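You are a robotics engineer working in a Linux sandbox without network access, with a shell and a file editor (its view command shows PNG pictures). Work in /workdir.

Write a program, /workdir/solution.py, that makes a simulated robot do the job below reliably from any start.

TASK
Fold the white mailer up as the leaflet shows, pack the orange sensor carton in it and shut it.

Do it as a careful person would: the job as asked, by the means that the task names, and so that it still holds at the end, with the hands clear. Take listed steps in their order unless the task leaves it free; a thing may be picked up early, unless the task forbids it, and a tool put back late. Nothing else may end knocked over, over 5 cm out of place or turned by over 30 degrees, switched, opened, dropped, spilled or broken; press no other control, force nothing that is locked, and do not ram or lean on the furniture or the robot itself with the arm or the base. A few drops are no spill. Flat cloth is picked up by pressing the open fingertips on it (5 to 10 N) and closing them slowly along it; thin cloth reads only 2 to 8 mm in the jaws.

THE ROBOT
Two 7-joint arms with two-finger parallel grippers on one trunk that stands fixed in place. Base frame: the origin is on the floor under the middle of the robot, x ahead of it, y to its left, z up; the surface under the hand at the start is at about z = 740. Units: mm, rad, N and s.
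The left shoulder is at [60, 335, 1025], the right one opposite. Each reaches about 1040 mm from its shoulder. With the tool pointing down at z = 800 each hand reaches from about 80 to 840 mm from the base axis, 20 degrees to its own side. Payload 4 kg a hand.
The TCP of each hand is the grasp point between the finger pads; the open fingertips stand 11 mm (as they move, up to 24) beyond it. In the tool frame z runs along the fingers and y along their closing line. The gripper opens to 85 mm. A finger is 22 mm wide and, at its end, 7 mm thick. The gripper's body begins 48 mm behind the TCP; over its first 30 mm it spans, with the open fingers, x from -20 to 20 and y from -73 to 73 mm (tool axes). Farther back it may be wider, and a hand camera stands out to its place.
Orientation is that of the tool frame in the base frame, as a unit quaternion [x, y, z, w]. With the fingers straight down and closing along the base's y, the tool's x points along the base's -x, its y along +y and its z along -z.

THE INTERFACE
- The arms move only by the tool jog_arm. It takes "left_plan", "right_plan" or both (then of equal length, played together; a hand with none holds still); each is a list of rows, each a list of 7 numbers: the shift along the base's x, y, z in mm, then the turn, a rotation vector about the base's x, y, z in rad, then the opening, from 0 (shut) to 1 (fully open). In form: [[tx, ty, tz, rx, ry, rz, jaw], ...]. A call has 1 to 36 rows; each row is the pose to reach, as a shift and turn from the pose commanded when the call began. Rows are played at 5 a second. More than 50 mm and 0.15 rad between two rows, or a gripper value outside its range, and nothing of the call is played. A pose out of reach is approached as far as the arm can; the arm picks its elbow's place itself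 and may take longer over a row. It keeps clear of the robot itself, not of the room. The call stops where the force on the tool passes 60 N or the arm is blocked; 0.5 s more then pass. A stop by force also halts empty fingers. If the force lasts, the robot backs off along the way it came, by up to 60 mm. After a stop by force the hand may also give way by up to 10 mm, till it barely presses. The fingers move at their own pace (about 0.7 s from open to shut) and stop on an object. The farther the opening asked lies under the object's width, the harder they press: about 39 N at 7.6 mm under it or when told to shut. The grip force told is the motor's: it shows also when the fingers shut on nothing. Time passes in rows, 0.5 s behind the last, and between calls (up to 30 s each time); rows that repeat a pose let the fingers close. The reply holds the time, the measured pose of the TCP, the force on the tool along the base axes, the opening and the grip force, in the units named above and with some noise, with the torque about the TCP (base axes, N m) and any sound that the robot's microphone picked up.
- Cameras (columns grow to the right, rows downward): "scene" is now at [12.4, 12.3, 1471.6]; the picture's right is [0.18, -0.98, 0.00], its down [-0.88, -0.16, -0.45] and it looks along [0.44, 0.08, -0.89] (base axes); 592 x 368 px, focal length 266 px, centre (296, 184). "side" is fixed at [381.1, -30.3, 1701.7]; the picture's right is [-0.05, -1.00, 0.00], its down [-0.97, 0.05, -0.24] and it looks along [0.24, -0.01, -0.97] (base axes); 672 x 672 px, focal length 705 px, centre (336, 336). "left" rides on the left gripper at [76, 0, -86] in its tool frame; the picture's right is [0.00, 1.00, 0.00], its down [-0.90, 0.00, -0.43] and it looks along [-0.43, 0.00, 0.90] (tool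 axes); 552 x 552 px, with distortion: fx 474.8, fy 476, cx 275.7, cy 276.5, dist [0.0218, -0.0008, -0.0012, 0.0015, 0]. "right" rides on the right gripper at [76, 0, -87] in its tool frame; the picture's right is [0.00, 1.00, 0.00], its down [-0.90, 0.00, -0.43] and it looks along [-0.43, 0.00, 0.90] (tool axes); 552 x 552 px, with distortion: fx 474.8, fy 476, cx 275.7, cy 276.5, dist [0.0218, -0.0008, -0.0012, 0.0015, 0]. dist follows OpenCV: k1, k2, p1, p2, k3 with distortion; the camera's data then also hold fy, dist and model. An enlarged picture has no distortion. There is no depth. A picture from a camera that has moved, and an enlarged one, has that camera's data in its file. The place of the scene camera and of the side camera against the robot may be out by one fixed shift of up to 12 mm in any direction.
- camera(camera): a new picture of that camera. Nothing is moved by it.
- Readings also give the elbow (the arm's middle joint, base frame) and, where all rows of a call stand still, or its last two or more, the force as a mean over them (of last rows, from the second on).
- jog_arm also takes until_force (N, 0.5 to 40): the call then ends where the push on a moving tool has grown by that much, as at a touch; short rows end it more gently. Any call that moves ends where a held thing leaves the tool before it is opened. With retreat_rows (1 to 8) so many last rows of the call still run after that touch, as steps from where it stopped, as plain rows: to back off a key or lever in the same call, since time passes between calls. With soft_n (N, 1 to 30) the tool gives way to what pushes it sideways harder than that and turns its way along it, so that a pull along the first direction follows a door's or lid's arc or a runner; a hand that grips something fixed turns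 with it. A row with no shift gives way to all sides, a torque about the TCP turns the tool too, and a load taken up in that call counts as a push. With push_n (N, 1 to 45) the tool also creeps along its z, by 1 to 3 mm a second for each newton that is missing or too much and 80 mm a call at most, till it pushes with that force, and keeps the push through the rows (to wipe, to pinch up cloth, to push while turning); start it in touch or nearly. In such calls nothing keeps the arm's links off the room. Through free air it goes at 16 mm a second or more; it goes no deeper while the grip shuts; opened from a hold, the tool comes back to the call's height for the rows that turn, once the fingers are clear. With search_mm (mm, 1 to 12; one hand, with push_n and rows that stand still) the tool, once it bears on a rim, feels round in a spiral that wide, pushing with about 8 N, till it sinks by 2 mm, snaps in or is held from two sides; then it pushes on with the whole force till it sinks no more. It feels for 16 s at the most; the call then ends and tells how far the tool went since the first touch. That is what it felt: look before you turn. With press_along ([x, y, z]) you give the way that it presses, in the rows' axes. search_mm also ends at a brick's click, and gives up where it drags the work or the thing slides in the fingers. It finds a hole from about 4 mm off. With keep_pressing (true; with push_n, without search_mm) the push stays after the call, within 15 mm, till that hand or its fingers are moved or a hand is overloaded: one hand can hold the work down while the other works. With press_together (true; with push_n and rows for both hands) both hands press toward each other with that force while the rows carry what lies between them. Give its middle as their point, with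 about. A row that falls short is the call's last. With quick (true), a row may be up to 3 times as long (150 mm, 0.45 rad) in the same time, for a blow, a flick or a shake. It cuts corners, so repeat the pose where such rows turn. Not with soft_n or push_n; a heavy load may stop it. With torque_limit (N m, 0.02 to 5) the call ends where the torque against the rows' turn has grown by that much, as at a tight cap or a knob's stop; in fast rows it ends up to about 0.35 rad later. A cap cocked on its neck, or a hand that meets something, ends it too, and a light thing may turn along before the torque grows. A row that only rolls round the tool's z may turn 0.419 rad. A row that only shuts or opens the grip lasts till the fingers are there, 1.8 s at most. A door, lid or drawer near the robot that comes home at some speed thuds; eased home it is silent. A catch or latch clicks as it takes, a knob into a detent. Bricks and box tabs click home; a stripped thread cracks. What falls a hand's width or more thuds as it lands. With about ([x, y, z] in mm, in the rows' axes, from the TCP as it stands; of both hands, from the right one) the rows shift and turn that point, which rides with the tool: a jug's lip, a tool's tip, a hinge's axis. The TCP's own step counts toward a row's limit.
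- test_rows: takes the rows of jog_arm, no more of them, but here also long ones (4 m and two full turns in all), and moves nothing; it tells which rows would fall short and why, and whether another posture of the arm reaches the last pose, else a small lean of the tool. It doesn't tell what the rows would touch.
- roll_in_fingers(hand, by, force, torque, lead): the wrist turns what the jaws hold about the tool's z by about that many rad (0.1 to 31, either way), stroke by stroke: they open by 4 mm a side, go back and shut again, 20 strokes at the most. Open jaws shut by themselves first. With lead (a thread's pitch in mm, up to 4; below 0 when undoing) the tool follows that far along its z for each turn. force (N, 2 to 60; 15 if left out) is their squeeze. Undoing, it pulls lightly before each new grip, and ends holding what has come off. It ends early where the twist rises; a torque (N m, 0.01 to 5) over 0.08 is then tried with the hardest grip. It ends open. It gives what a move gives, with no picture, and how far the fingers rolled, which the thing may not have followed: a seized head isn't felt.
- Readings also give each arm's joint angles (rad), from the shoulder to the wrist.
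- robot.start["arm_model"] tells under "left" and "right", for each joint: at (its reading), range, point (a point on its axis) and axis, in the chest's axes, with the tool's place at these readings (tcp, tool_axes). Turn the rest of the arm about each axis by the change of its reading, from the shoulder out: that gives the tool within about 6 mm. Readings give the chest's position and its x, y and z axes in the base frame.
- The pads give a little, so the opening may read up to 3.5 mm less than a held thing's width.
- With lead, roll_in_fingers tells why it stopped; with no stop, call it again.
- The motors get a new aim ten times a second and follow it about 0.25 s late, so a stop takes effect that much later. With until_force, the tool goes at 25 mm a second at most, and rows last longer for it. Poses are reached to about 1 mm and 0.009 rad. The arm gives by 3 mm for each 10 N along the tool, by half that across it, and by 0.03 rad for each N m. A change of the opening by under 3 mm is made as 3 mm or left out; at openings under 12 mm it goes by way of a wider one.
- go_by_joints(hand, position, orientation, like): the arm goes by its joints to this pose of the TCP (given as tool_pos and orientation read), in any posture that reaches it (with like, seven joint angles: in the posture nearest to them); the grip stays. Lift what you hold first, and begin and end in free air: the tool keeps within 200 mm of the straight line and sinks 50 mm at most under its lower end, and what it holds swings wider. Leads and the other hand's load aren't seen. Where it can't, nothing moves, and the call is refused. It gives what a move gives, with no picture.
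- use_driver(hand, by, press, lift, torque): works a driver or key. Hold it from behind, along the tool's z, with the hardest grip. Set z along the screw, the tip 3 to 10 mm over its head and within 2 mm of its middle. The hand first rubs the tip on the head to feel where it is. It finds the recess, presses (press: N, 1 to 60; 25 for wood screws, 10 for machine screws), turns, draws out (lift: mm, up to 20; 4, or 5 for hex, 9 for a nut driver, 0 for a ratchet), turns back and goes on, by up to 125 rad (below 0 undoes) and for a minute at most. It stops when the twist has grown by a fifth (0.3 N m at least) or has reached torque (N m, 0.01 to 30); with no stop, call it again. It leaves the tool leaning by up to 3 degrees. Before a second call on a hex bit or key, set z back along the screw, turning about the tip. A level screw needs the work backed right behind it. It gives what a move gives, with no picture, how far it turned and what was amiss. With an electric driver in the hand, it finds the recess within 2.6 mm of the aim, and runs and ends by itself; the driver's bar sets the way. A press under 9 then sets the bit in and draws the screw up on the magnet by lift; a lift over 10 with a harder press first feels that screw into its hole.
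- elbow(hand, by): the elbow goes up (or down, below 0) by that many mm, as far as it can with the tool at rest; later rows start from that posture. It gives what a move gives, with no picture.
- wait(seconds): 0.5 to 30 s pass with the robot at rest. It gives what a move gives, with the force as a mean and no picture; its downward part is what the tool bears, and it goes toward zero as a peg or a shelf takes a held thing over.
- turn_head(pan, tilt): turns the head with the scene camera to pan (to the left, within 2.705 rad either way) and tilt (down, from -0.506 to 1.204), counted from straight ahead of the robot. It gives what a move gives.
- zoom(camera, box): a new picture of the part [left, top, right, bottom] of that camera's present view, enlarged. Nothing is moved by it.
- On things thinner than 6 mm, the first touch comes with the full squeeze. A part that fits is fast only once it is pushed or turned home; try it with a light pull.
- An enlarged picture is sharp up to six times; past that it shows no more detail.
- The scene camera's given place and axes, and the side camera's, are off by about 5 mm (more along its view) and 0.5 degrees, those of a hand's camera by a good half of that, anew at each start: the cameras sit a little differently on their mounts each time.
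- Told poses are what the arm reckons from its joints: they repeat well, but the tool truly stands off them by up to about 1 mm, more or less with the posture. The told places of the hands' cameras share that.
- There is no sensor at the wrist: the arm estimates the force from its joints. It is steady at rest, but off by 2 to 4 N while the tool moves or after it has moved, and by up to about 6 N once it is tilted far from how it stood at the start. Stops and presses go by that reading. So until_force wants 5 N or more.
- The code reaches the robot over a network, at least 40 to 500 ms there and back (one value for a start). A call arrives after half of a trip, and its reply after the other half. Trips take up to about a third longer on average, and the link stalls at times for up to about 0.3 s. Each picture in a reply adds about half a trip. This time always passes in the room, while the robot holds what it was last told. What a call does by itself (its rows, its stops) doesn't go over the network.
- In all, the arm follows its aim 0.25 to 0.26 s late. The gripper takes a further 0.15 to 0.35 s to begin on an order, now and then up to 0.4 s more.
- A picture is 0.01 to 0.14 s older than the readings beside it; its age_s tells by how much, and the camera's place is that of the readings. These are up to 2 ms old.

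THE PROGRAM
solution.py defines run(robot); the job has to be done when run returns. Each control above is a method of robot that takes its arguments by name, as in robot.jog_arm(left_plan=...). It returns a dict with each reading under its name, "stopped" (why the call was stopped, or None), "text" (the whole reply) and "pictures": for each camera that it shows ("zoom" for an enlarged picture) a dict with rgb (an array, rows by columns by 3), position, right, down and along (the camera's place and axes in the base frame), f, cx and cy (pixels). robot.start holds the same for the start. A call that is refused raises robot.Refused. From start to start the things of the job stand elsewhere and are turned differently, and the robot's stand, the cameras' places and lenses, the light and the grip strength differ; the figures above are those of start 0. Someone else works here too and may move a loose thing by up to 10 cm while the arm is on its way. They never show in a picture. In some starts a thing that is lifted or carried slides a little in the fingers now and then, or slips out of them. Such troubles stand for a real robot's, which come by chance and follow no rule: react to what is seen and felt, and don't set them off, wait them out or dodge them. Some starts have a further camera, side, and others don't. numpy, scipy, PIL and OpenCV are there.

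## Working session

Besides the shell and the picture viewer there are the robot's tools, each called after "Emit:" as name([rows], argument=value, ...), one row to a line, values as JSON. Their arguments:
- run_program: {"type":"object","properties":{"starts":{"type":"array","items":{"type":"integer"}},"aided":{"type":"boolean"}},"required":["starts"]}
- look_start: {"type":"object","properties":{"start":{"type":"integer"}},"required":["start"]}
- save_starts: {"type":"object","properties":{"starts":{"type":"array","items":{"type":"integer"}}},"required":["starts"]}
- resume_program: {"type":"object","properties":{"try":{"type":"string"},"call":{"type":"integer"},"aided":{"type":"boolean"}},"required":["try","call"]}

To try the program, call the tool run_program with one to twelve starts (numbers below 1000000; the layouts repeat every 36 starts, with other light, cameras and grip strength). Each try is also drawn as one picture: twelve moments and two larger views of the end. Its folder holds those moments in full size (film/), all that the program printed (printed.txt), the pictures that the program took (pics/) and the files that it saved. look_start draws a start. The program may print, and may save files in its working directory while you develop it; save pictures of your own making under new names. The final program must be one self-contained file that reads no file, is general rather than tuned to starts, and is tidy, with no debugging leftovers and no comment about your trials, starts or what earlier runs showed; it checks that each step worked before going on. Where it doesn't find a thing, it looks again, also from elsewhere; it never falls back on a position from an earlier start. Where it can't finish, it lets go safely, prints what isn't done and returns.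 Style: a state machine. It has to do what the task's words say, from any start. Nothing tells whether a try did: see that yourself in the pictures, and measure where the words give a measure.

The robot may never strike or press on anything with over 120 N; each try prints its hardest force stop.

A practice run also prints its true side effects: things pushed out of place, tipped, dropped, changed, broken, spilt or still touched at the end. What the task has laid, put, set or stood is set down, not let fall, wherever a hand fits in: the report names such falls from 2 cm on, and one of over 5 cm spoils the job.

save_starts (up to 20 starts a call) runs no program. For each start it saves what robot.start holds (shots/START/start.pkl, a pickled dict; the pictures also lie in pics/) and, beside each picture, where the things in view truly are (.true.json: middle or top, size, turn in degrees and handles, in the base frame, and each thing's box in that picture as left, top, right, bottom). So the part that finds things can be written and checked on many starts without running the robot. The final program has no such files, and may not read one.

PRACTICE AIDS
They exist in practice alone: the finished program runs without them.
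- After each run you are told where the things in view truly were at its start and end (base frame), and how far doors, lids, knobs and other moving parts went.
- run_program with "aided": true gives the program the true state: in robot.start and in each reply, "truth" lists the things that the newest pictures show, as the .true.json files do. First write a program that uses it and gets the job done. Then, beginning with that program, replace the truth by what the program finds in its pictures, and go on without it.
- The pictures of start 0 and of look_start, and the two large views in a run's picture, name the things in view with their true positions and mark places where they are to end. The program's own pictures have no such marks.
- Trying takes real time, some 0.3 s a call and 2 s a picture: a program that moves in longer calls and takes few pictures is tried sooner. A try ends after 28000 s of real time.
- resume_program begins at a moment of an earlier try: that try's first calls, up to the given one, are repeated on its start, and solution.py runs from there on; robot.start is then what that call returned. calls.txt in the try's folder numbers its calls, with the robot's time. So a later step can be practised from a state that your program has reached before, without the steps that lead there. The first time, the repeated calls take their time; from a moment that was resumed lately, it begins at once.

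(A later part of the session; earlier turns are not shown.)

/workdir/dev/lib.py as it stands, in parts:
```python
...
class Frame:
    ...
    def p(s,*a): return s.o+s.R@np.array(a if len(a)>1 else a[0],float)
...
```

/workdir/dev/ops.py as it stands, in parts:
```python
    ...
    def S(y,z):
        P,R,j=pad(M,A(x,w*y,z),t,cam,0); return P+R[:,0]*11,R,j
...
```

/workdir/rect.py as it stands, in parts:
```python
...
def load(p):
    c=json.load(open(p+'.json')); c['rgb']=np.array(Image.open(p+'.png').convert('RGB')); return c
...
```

View /workdir/pics/v.png

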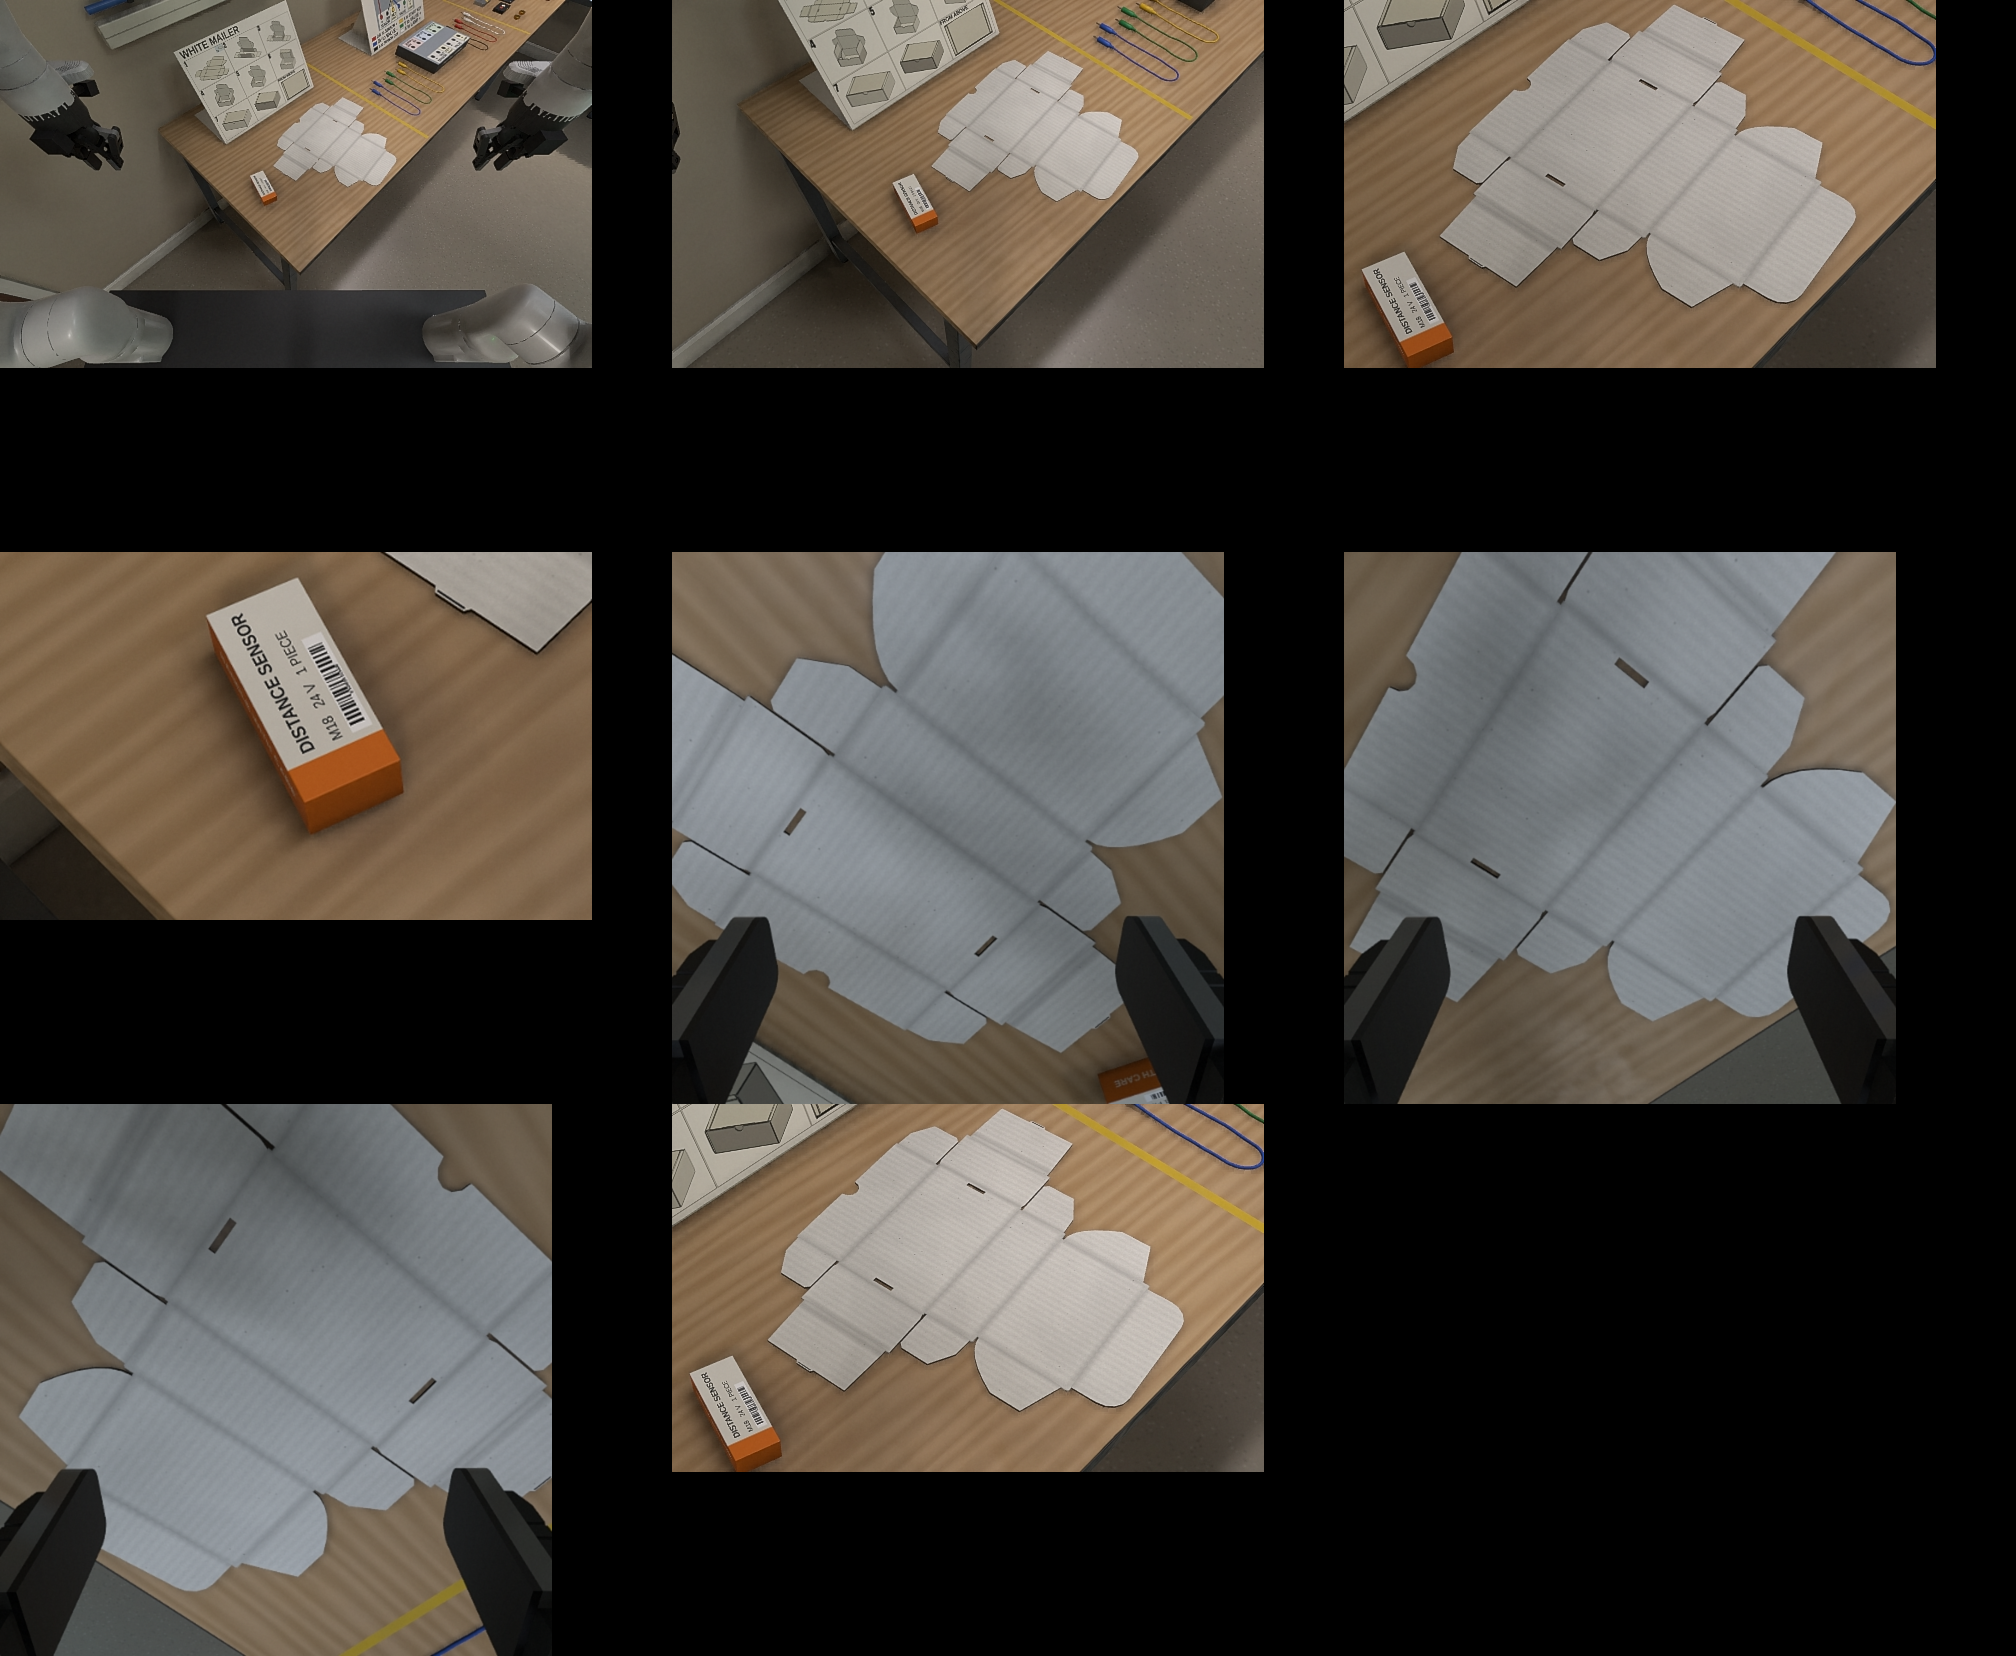

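```bash
cd /workdir; cat > v2.py <<'E'
import pickle,cv2,numpy as np,sys
rows=[]
for s in (4,20,24,25,33):
    d=pickle.load(open(f'data/survey_{s}.pkl','rb')); S=d['shots']
    ims=[S[1]['pic']['rgb'],S[2]['pic']['rgb'],cv2.resize(S[5]['pic']['rgb'],(368,368),interpolation=cv2.INTER_AREA)]
    rows.append(np.hstack(ims))
cv2.imwrite('pics/v.png',np.vstack(rows)[...,::-1])
E
python v2.py
```

```text
(no output)
```

View /workdir/pics/v.png

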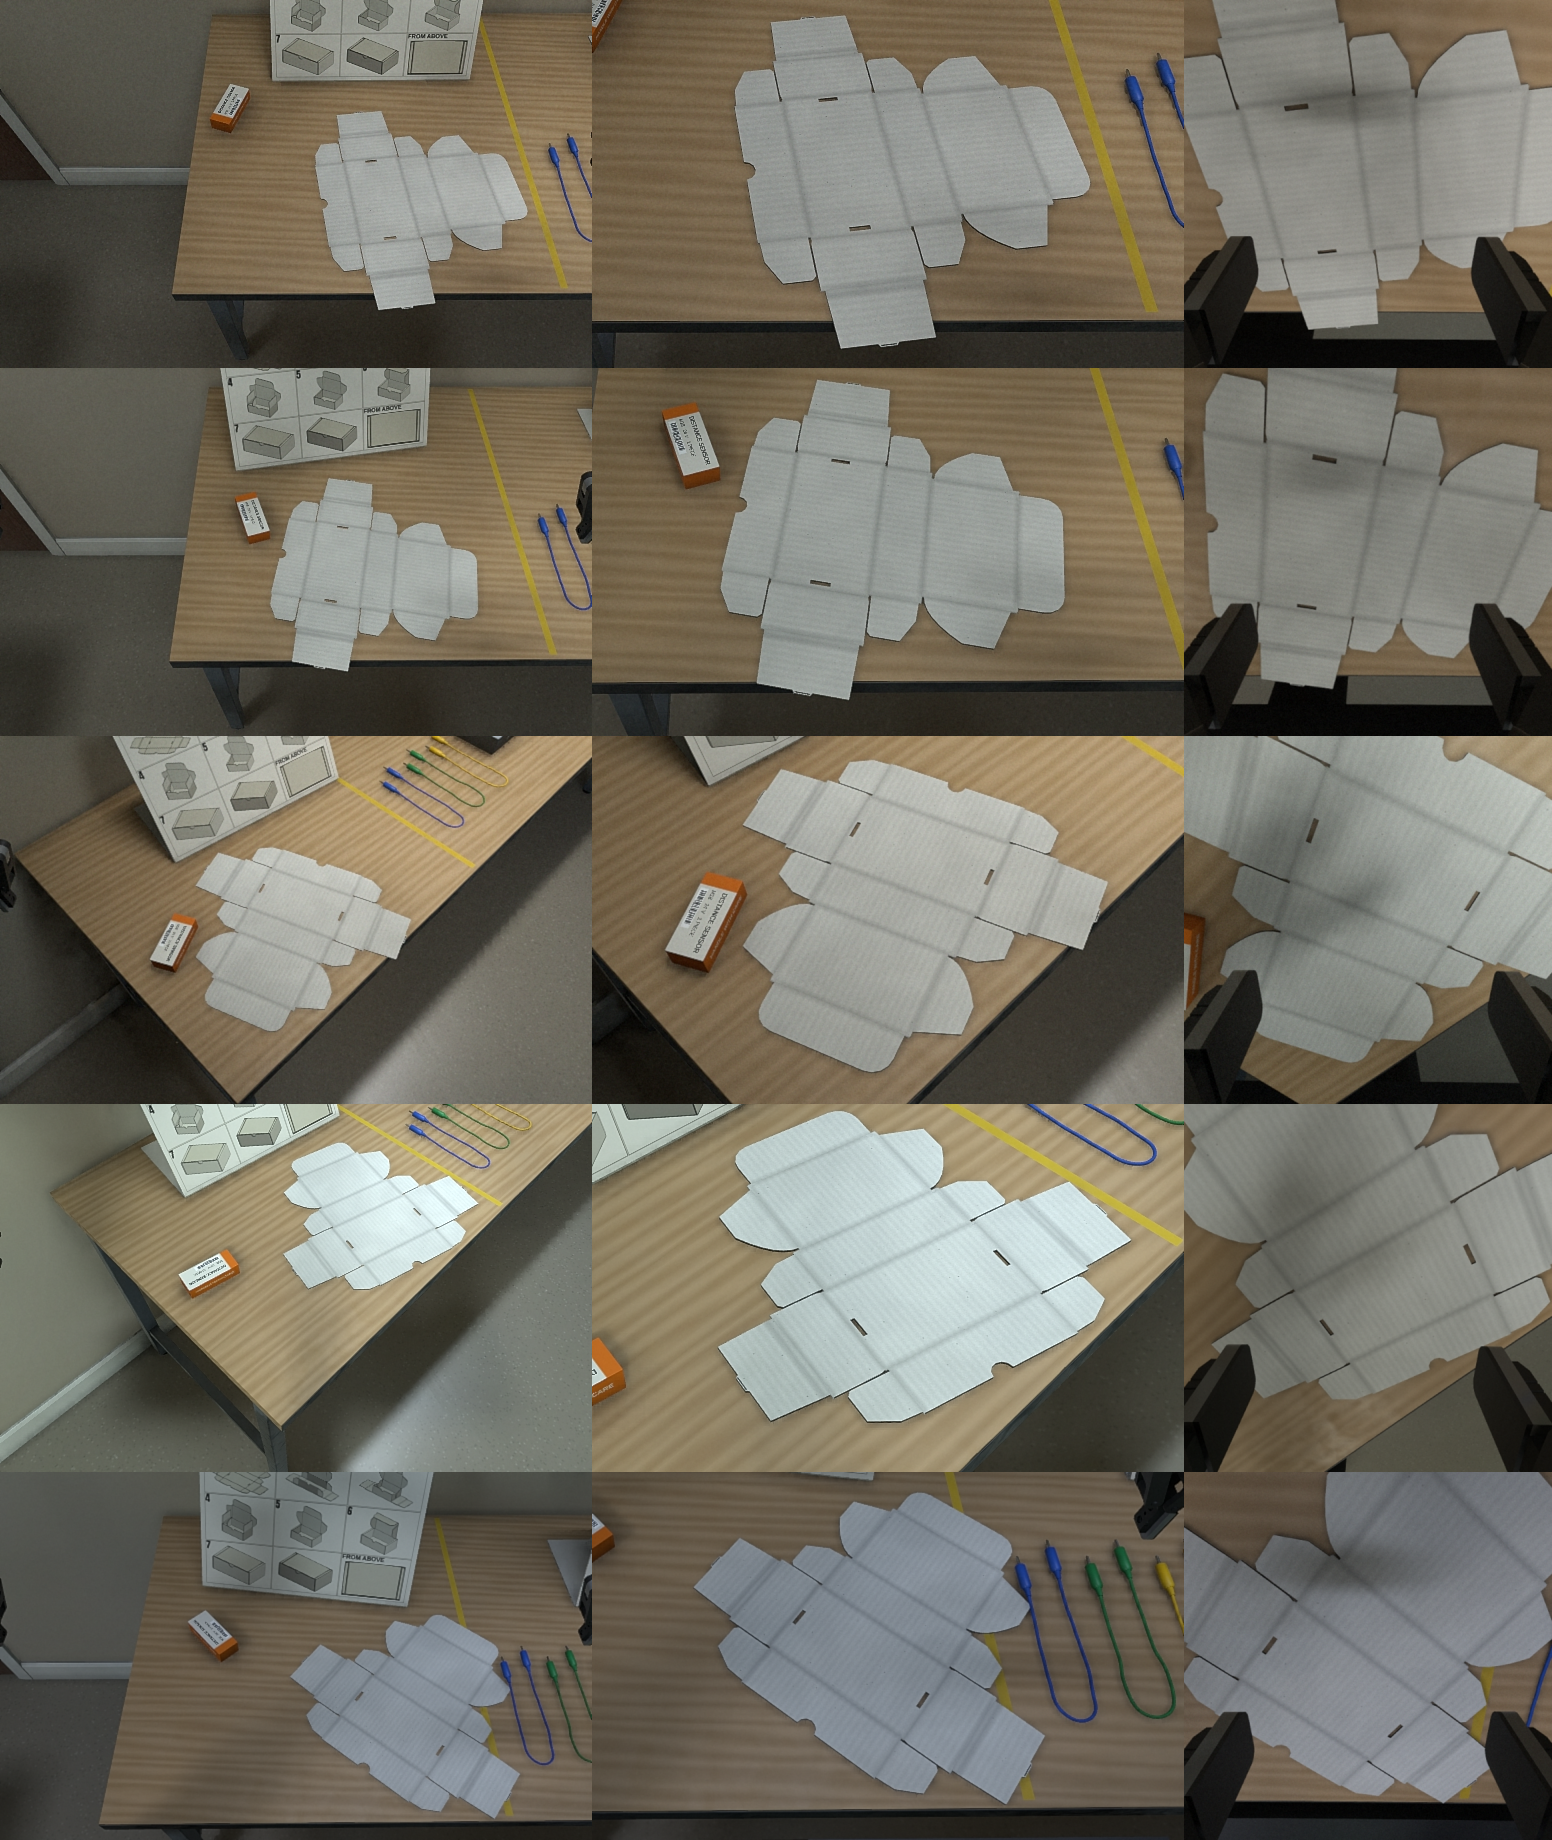

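```bash
cd /workdir; cat > t1.py <<'E'
import pickle,cv2,numpy as np,json,glob
np.set_printoptions(precision=3,suppress=True,linewidth=170)
d=pickle.load(open('data/survey_14.pkl','rb'))
for sh in d['shots'][:4]: p=sh['pic']; print(np.array(p['along']),np.array(p['right']),p['f'],p['cx'],p['cy'])
for s in (4,14,20,24,25,33):
    d=pickle.load(open(f'data/survey_{s}.pkl','rb')); o=[]
    for sh in [d['shots'][i] for i in (1,2,3,7,4,5,6)]:
        a=cv2.GaussianBlur(sh['pic']['rgb'].astype(np.float32),(0,0),1.5)+4; c=np.log(a[...,0]/a[...,2]); m=a.mean(2)>55
        t=np.mean(np.percentile(c[m],[10,90]))
        for _ in range(5): lo,hi=np.median(c[m&(c<t)]),np.median(c[m&(c>t)]); t=(lo+hi)/2
        o.append('%.2f/%.2f'%(lo,hi))
    print(s,o)
for s in range(36):
    T=json.load(open(glob.glob(f'shots/{s}/pics/*scene.true.json')[0])); T=T if isinstance(T,list) else T['things']
    D={t['name']:t for t in T}; m=D['white mailer']; c=D.get('orange sensor carton',{})
    L=[t for t in T if 'leaflet' in t['name']]
    print(s,m['centre'],m['yaw'],m['foot_top_z'][0],'|',c.get('centre'),c.get('yaw'),'|',[(t.get('centre'),t.get('yaw')) for t in L])
print([n for n in D if 'mailer' not in n])
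m=d['model']['left']; print({k:np.array(v) for k,v in m.items()})
E
python t1.py
```

```text
[ 0.525 -0.001 -0.851] [-0.002 -1.     0.   ] 278.0 296.0 184.0
[ 0.525 -0.001 -0.851] [-0.002 -1.     0.   ] 467.1 297.7 196.6
[ 0.525 -0.001 -0.851] [-0.002 -1.     0.   ] 938.5 172.8 297.1
[ 0.525 -0.001 -0.851] [-0.002 -1.     0.   ] 2005.8 537.7 122.7
4 ['0.13/0.45', '0.00/0.44', '0.14/0.48', '0.00/0.44', '0.05/0.47', '0.05/0.45', '0.05/0.47']
14 ['0.19/0.51', '0.08/0.51', '0.10/0.52', '0.08/0.50', '-0.08/0.35', '-0.08/0.30', '-0.08/0.33']
20 ['0.13/0.44', '-0.01/0.43', '-0.00/0.45', '-0.01/0.43', '0.05/0.46', '0.05/0.43', '0.05/0.47']
24 ['0.11/0.44', '0.03/0.44', '0.03/0.46', '0.03/0.44', '0.01/0.45', '0.01/0.45', '0.01/0.41']
25 ['0.04/0.36', '-0.07/0.35', '-0.05/0.38', '-0.07/0.34', '0.04/0.47', '0.05/0.42', '0.05/0.46']
33 ['-0.01/0.30', '-0.13/0.28', '0.31/0.36', '-0.13/0.28', '-0.07/0.35', '-0.07/0.34', '-0.07/0.34']
0 [540.0, -113.0, 741.0] -163.0 740.0 | [610.0, 83.0, 754.0] -105.0 | []
1 [568.0, -67.0, 741.0] -149.0 740.0 | [616.0, 205.0, 754.0] -42.0 | []
2 [578.0, -102.0, 741.0] -55.0 740.0 | [385.0, -15.0, 754.0] -9.0 | [([863.0, 153.0, 873.0], -47.0)]
3 [536.0, -125.0, 741.0] 66.0 740.0 | [526.0, 137.0, 754.0] -70.0 | []
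4 [471.0, -152.0, 741.0] -173.0 740.0 | [677.0, 131.0, 754.0] -20.0 | []
5 [431.0, -139.0, 741.0] -50.0 740.0 | [469.0, 178.0, 754.0] -24.0 | []
6 [543.0, -163.0, 741.0] -42.0 740.0 | [400.0, 185.0, 754.0] 56.0 | []
7 [606.0, -241.0, 741.0] -57.0 740.0 | [625.0, 54.0, 754.0] 46.0 | []
8 [480.0, 12.0, 741.0] -62.0 740.0 | [485.0, 282.0, 754.0] -104.0 | []
9 [552.0, 11.0, 741.0] -63.0 740.0 | [529.0, 302.0, 754.0] 174.0 | [([777.0, 366.0, 873.0], -43.0)]
10 [534.0, -160.0, 741.0] -24.0 740.0 | [461.0, 119.0, 754.0] -137.0 | []
11 [560.0, -55.0, 741.0] -105.0 740.0 | [377.0, 59.0, 754.0] -65.0 | []
12 [592.0, -158.0, 741.0] -141.0 740.0 | [528.0, 74.0, 754.0] -70.0 | [([873.0, 124.0, 873.0], -43.0)]
13 [565.0, -44.0, 741.0] -85.0 740.0 | [431.0, 167.0, 754.0] 120.0 | []
14 [671.0, -85.0, 741.0] 142.0 740.0 | [450.0, 100.0, 754.0] 28.0 | [([841.0, 152.0, 873.0], -46.0)]
15 [620.0, -192.0, 741.0] -19.0 740.0 | [551.0, 68.0, 754.0] 37.0 | []
16 [364.0, -143.0, 741.0] -99.0 740.0 | [562.0, 128.0, 754.0] -123.0 | [([821.0, -196.0, 873.0], -90.0)]
17 [426.0, -110.0, 741.0] -66.0 740.0 | [473.0, 145.0, 754.0] 81.0 | []
18 [586.0, -159.0, 741.0] 43.0 740.0 | [481.0, 122.0, 754.0] 68.0 | []
19 [436.0, -41.0, 741.0] -53.0 740.0 | [426.0, 220.0, 754.0] 154.0 | [([743.0, 279.0, 873.0], -38.0)]
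20 [480.0, -85.0, 741.0] 169.0 740.0 | [577.0, 75.0, 754.0] -162.0 | []
21 [607.0, -163.0, 741.0] -79.0 740.0 | [477.0, 64.0, 754.0] -38.0 | []
22 [395.0, -95.0, 741.0] -116.0 740.0 | [579.0, 60.0, 754.0] -59.0 | []
23 [392.0, -133.0, 741.0] -73.0 740.0 | [514.0, 99.0, 754.0] 1.0 | []
24 [539.0, 4.0, 741.0] 66.0 740.0 | [444.0, 228.0, 754.0] 163.0 | []
25 [635.0, -168.0, 741.0] -59.0 740.0 | [518.0, 163.0, 754.0] 124.0 | []
26 [590.0, -76.0, 741.0] -143.0 740.0 | [374.0, 71.0, 754.0] 21.0 | []
27 [484.0, -140.0, 741.0] 35.0 740.0 | [580.0, 130.0, 754.0] -137.0 | []
28 [541.0, -94.0, 741.0] -95.0 740.0 | [611.0, 171.0, 754.0] -140.0 | []
29 [521.0, -5.0, 741.0] 165.0 740.0 | [542.0, 365.0, 754.0] -87.0 | []
30 [552.0, -113.0, 741.0] -141.0 740.0 | [562.0, 132.0, 754.0] 100.0 | [([788.0, 214.0, 873.0], -44.0)]
31 [527.0, -160.0, 741.0] -50.0 740.0 | [573.0, 131.0, 754.0] -37.0 | []
32 [545.0, -122.0, 741.0] -172.0 740.0 | [549.0, 165.0, 754.0] 142.0 | []
33 [359.0, -180.0, 742.0] -129.0 740.0 | [536.0, 152.0, 754.0] 41.0 | [([737.0, -35.0, 873.0], -98.0)]
34 [623.0, -94.0, 741.0] -73.0 740.0 | [499.0, 172.0, 754.0] -77.0 | [([785.0, 239.0, 873.0], -36.0)]
35 [423.0, -141.0, 741.0] -10.0 740.0 | [630.0, 122.0, 754.0] 179.0 | [([740.0, -240.0, 873.0], -98.0)]
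['orange sensor carton', 'blue plug', 'blue patch lead']
{'at': array([ 0.216,  0.635, -0.48 ,  1.236,  0.287,  1.337,  2.46 ]), 'range': array([[-3.054,  3.054],
       [-2.199,  2.199],
       [-3.054,  3.054],
       [ 0.035,  2.531],
       [-3.054,  3.054],
       [-2.042,  2.042],
       [-3.054,  3.054]]), 'point': array([[  60. ,  330. , -128.4],
       [  61.2,  335.2,    0. ],
       [ 184.5,  314.7,  169.3],
       [ 302.9,  282.9,  340.4],
       [ 456.8,  150.2,  293.7],
       [ 536.7,   85.2,  269. ],
       [ 536.6,   85.3,  101.6]]), 'axis': array([[ 0.   ,  0.   , -1.   ],
       [ 0.214,  0.977,  0.   ],
       [ 0.58 , -0.127,  0.805],
       [ 0.553,  0.786, -0.274],
       [ 0.755, -0.613, -0.233],
       [ 0.63 ,  0.777,  0.001],
       [ 0.   ,  0.001, -1.   ]]), 'slides': array([False, False, False, False, False, False, False]), 'tcp': array([536.6,  85.4, -40.5]), 'tool_axes': array([[-1.   ,  0.   , -0.   ],
       [ 0.   ,  1.   ,  0.001],
       [ 0.   ,  0.001, -1.   ]])}
```

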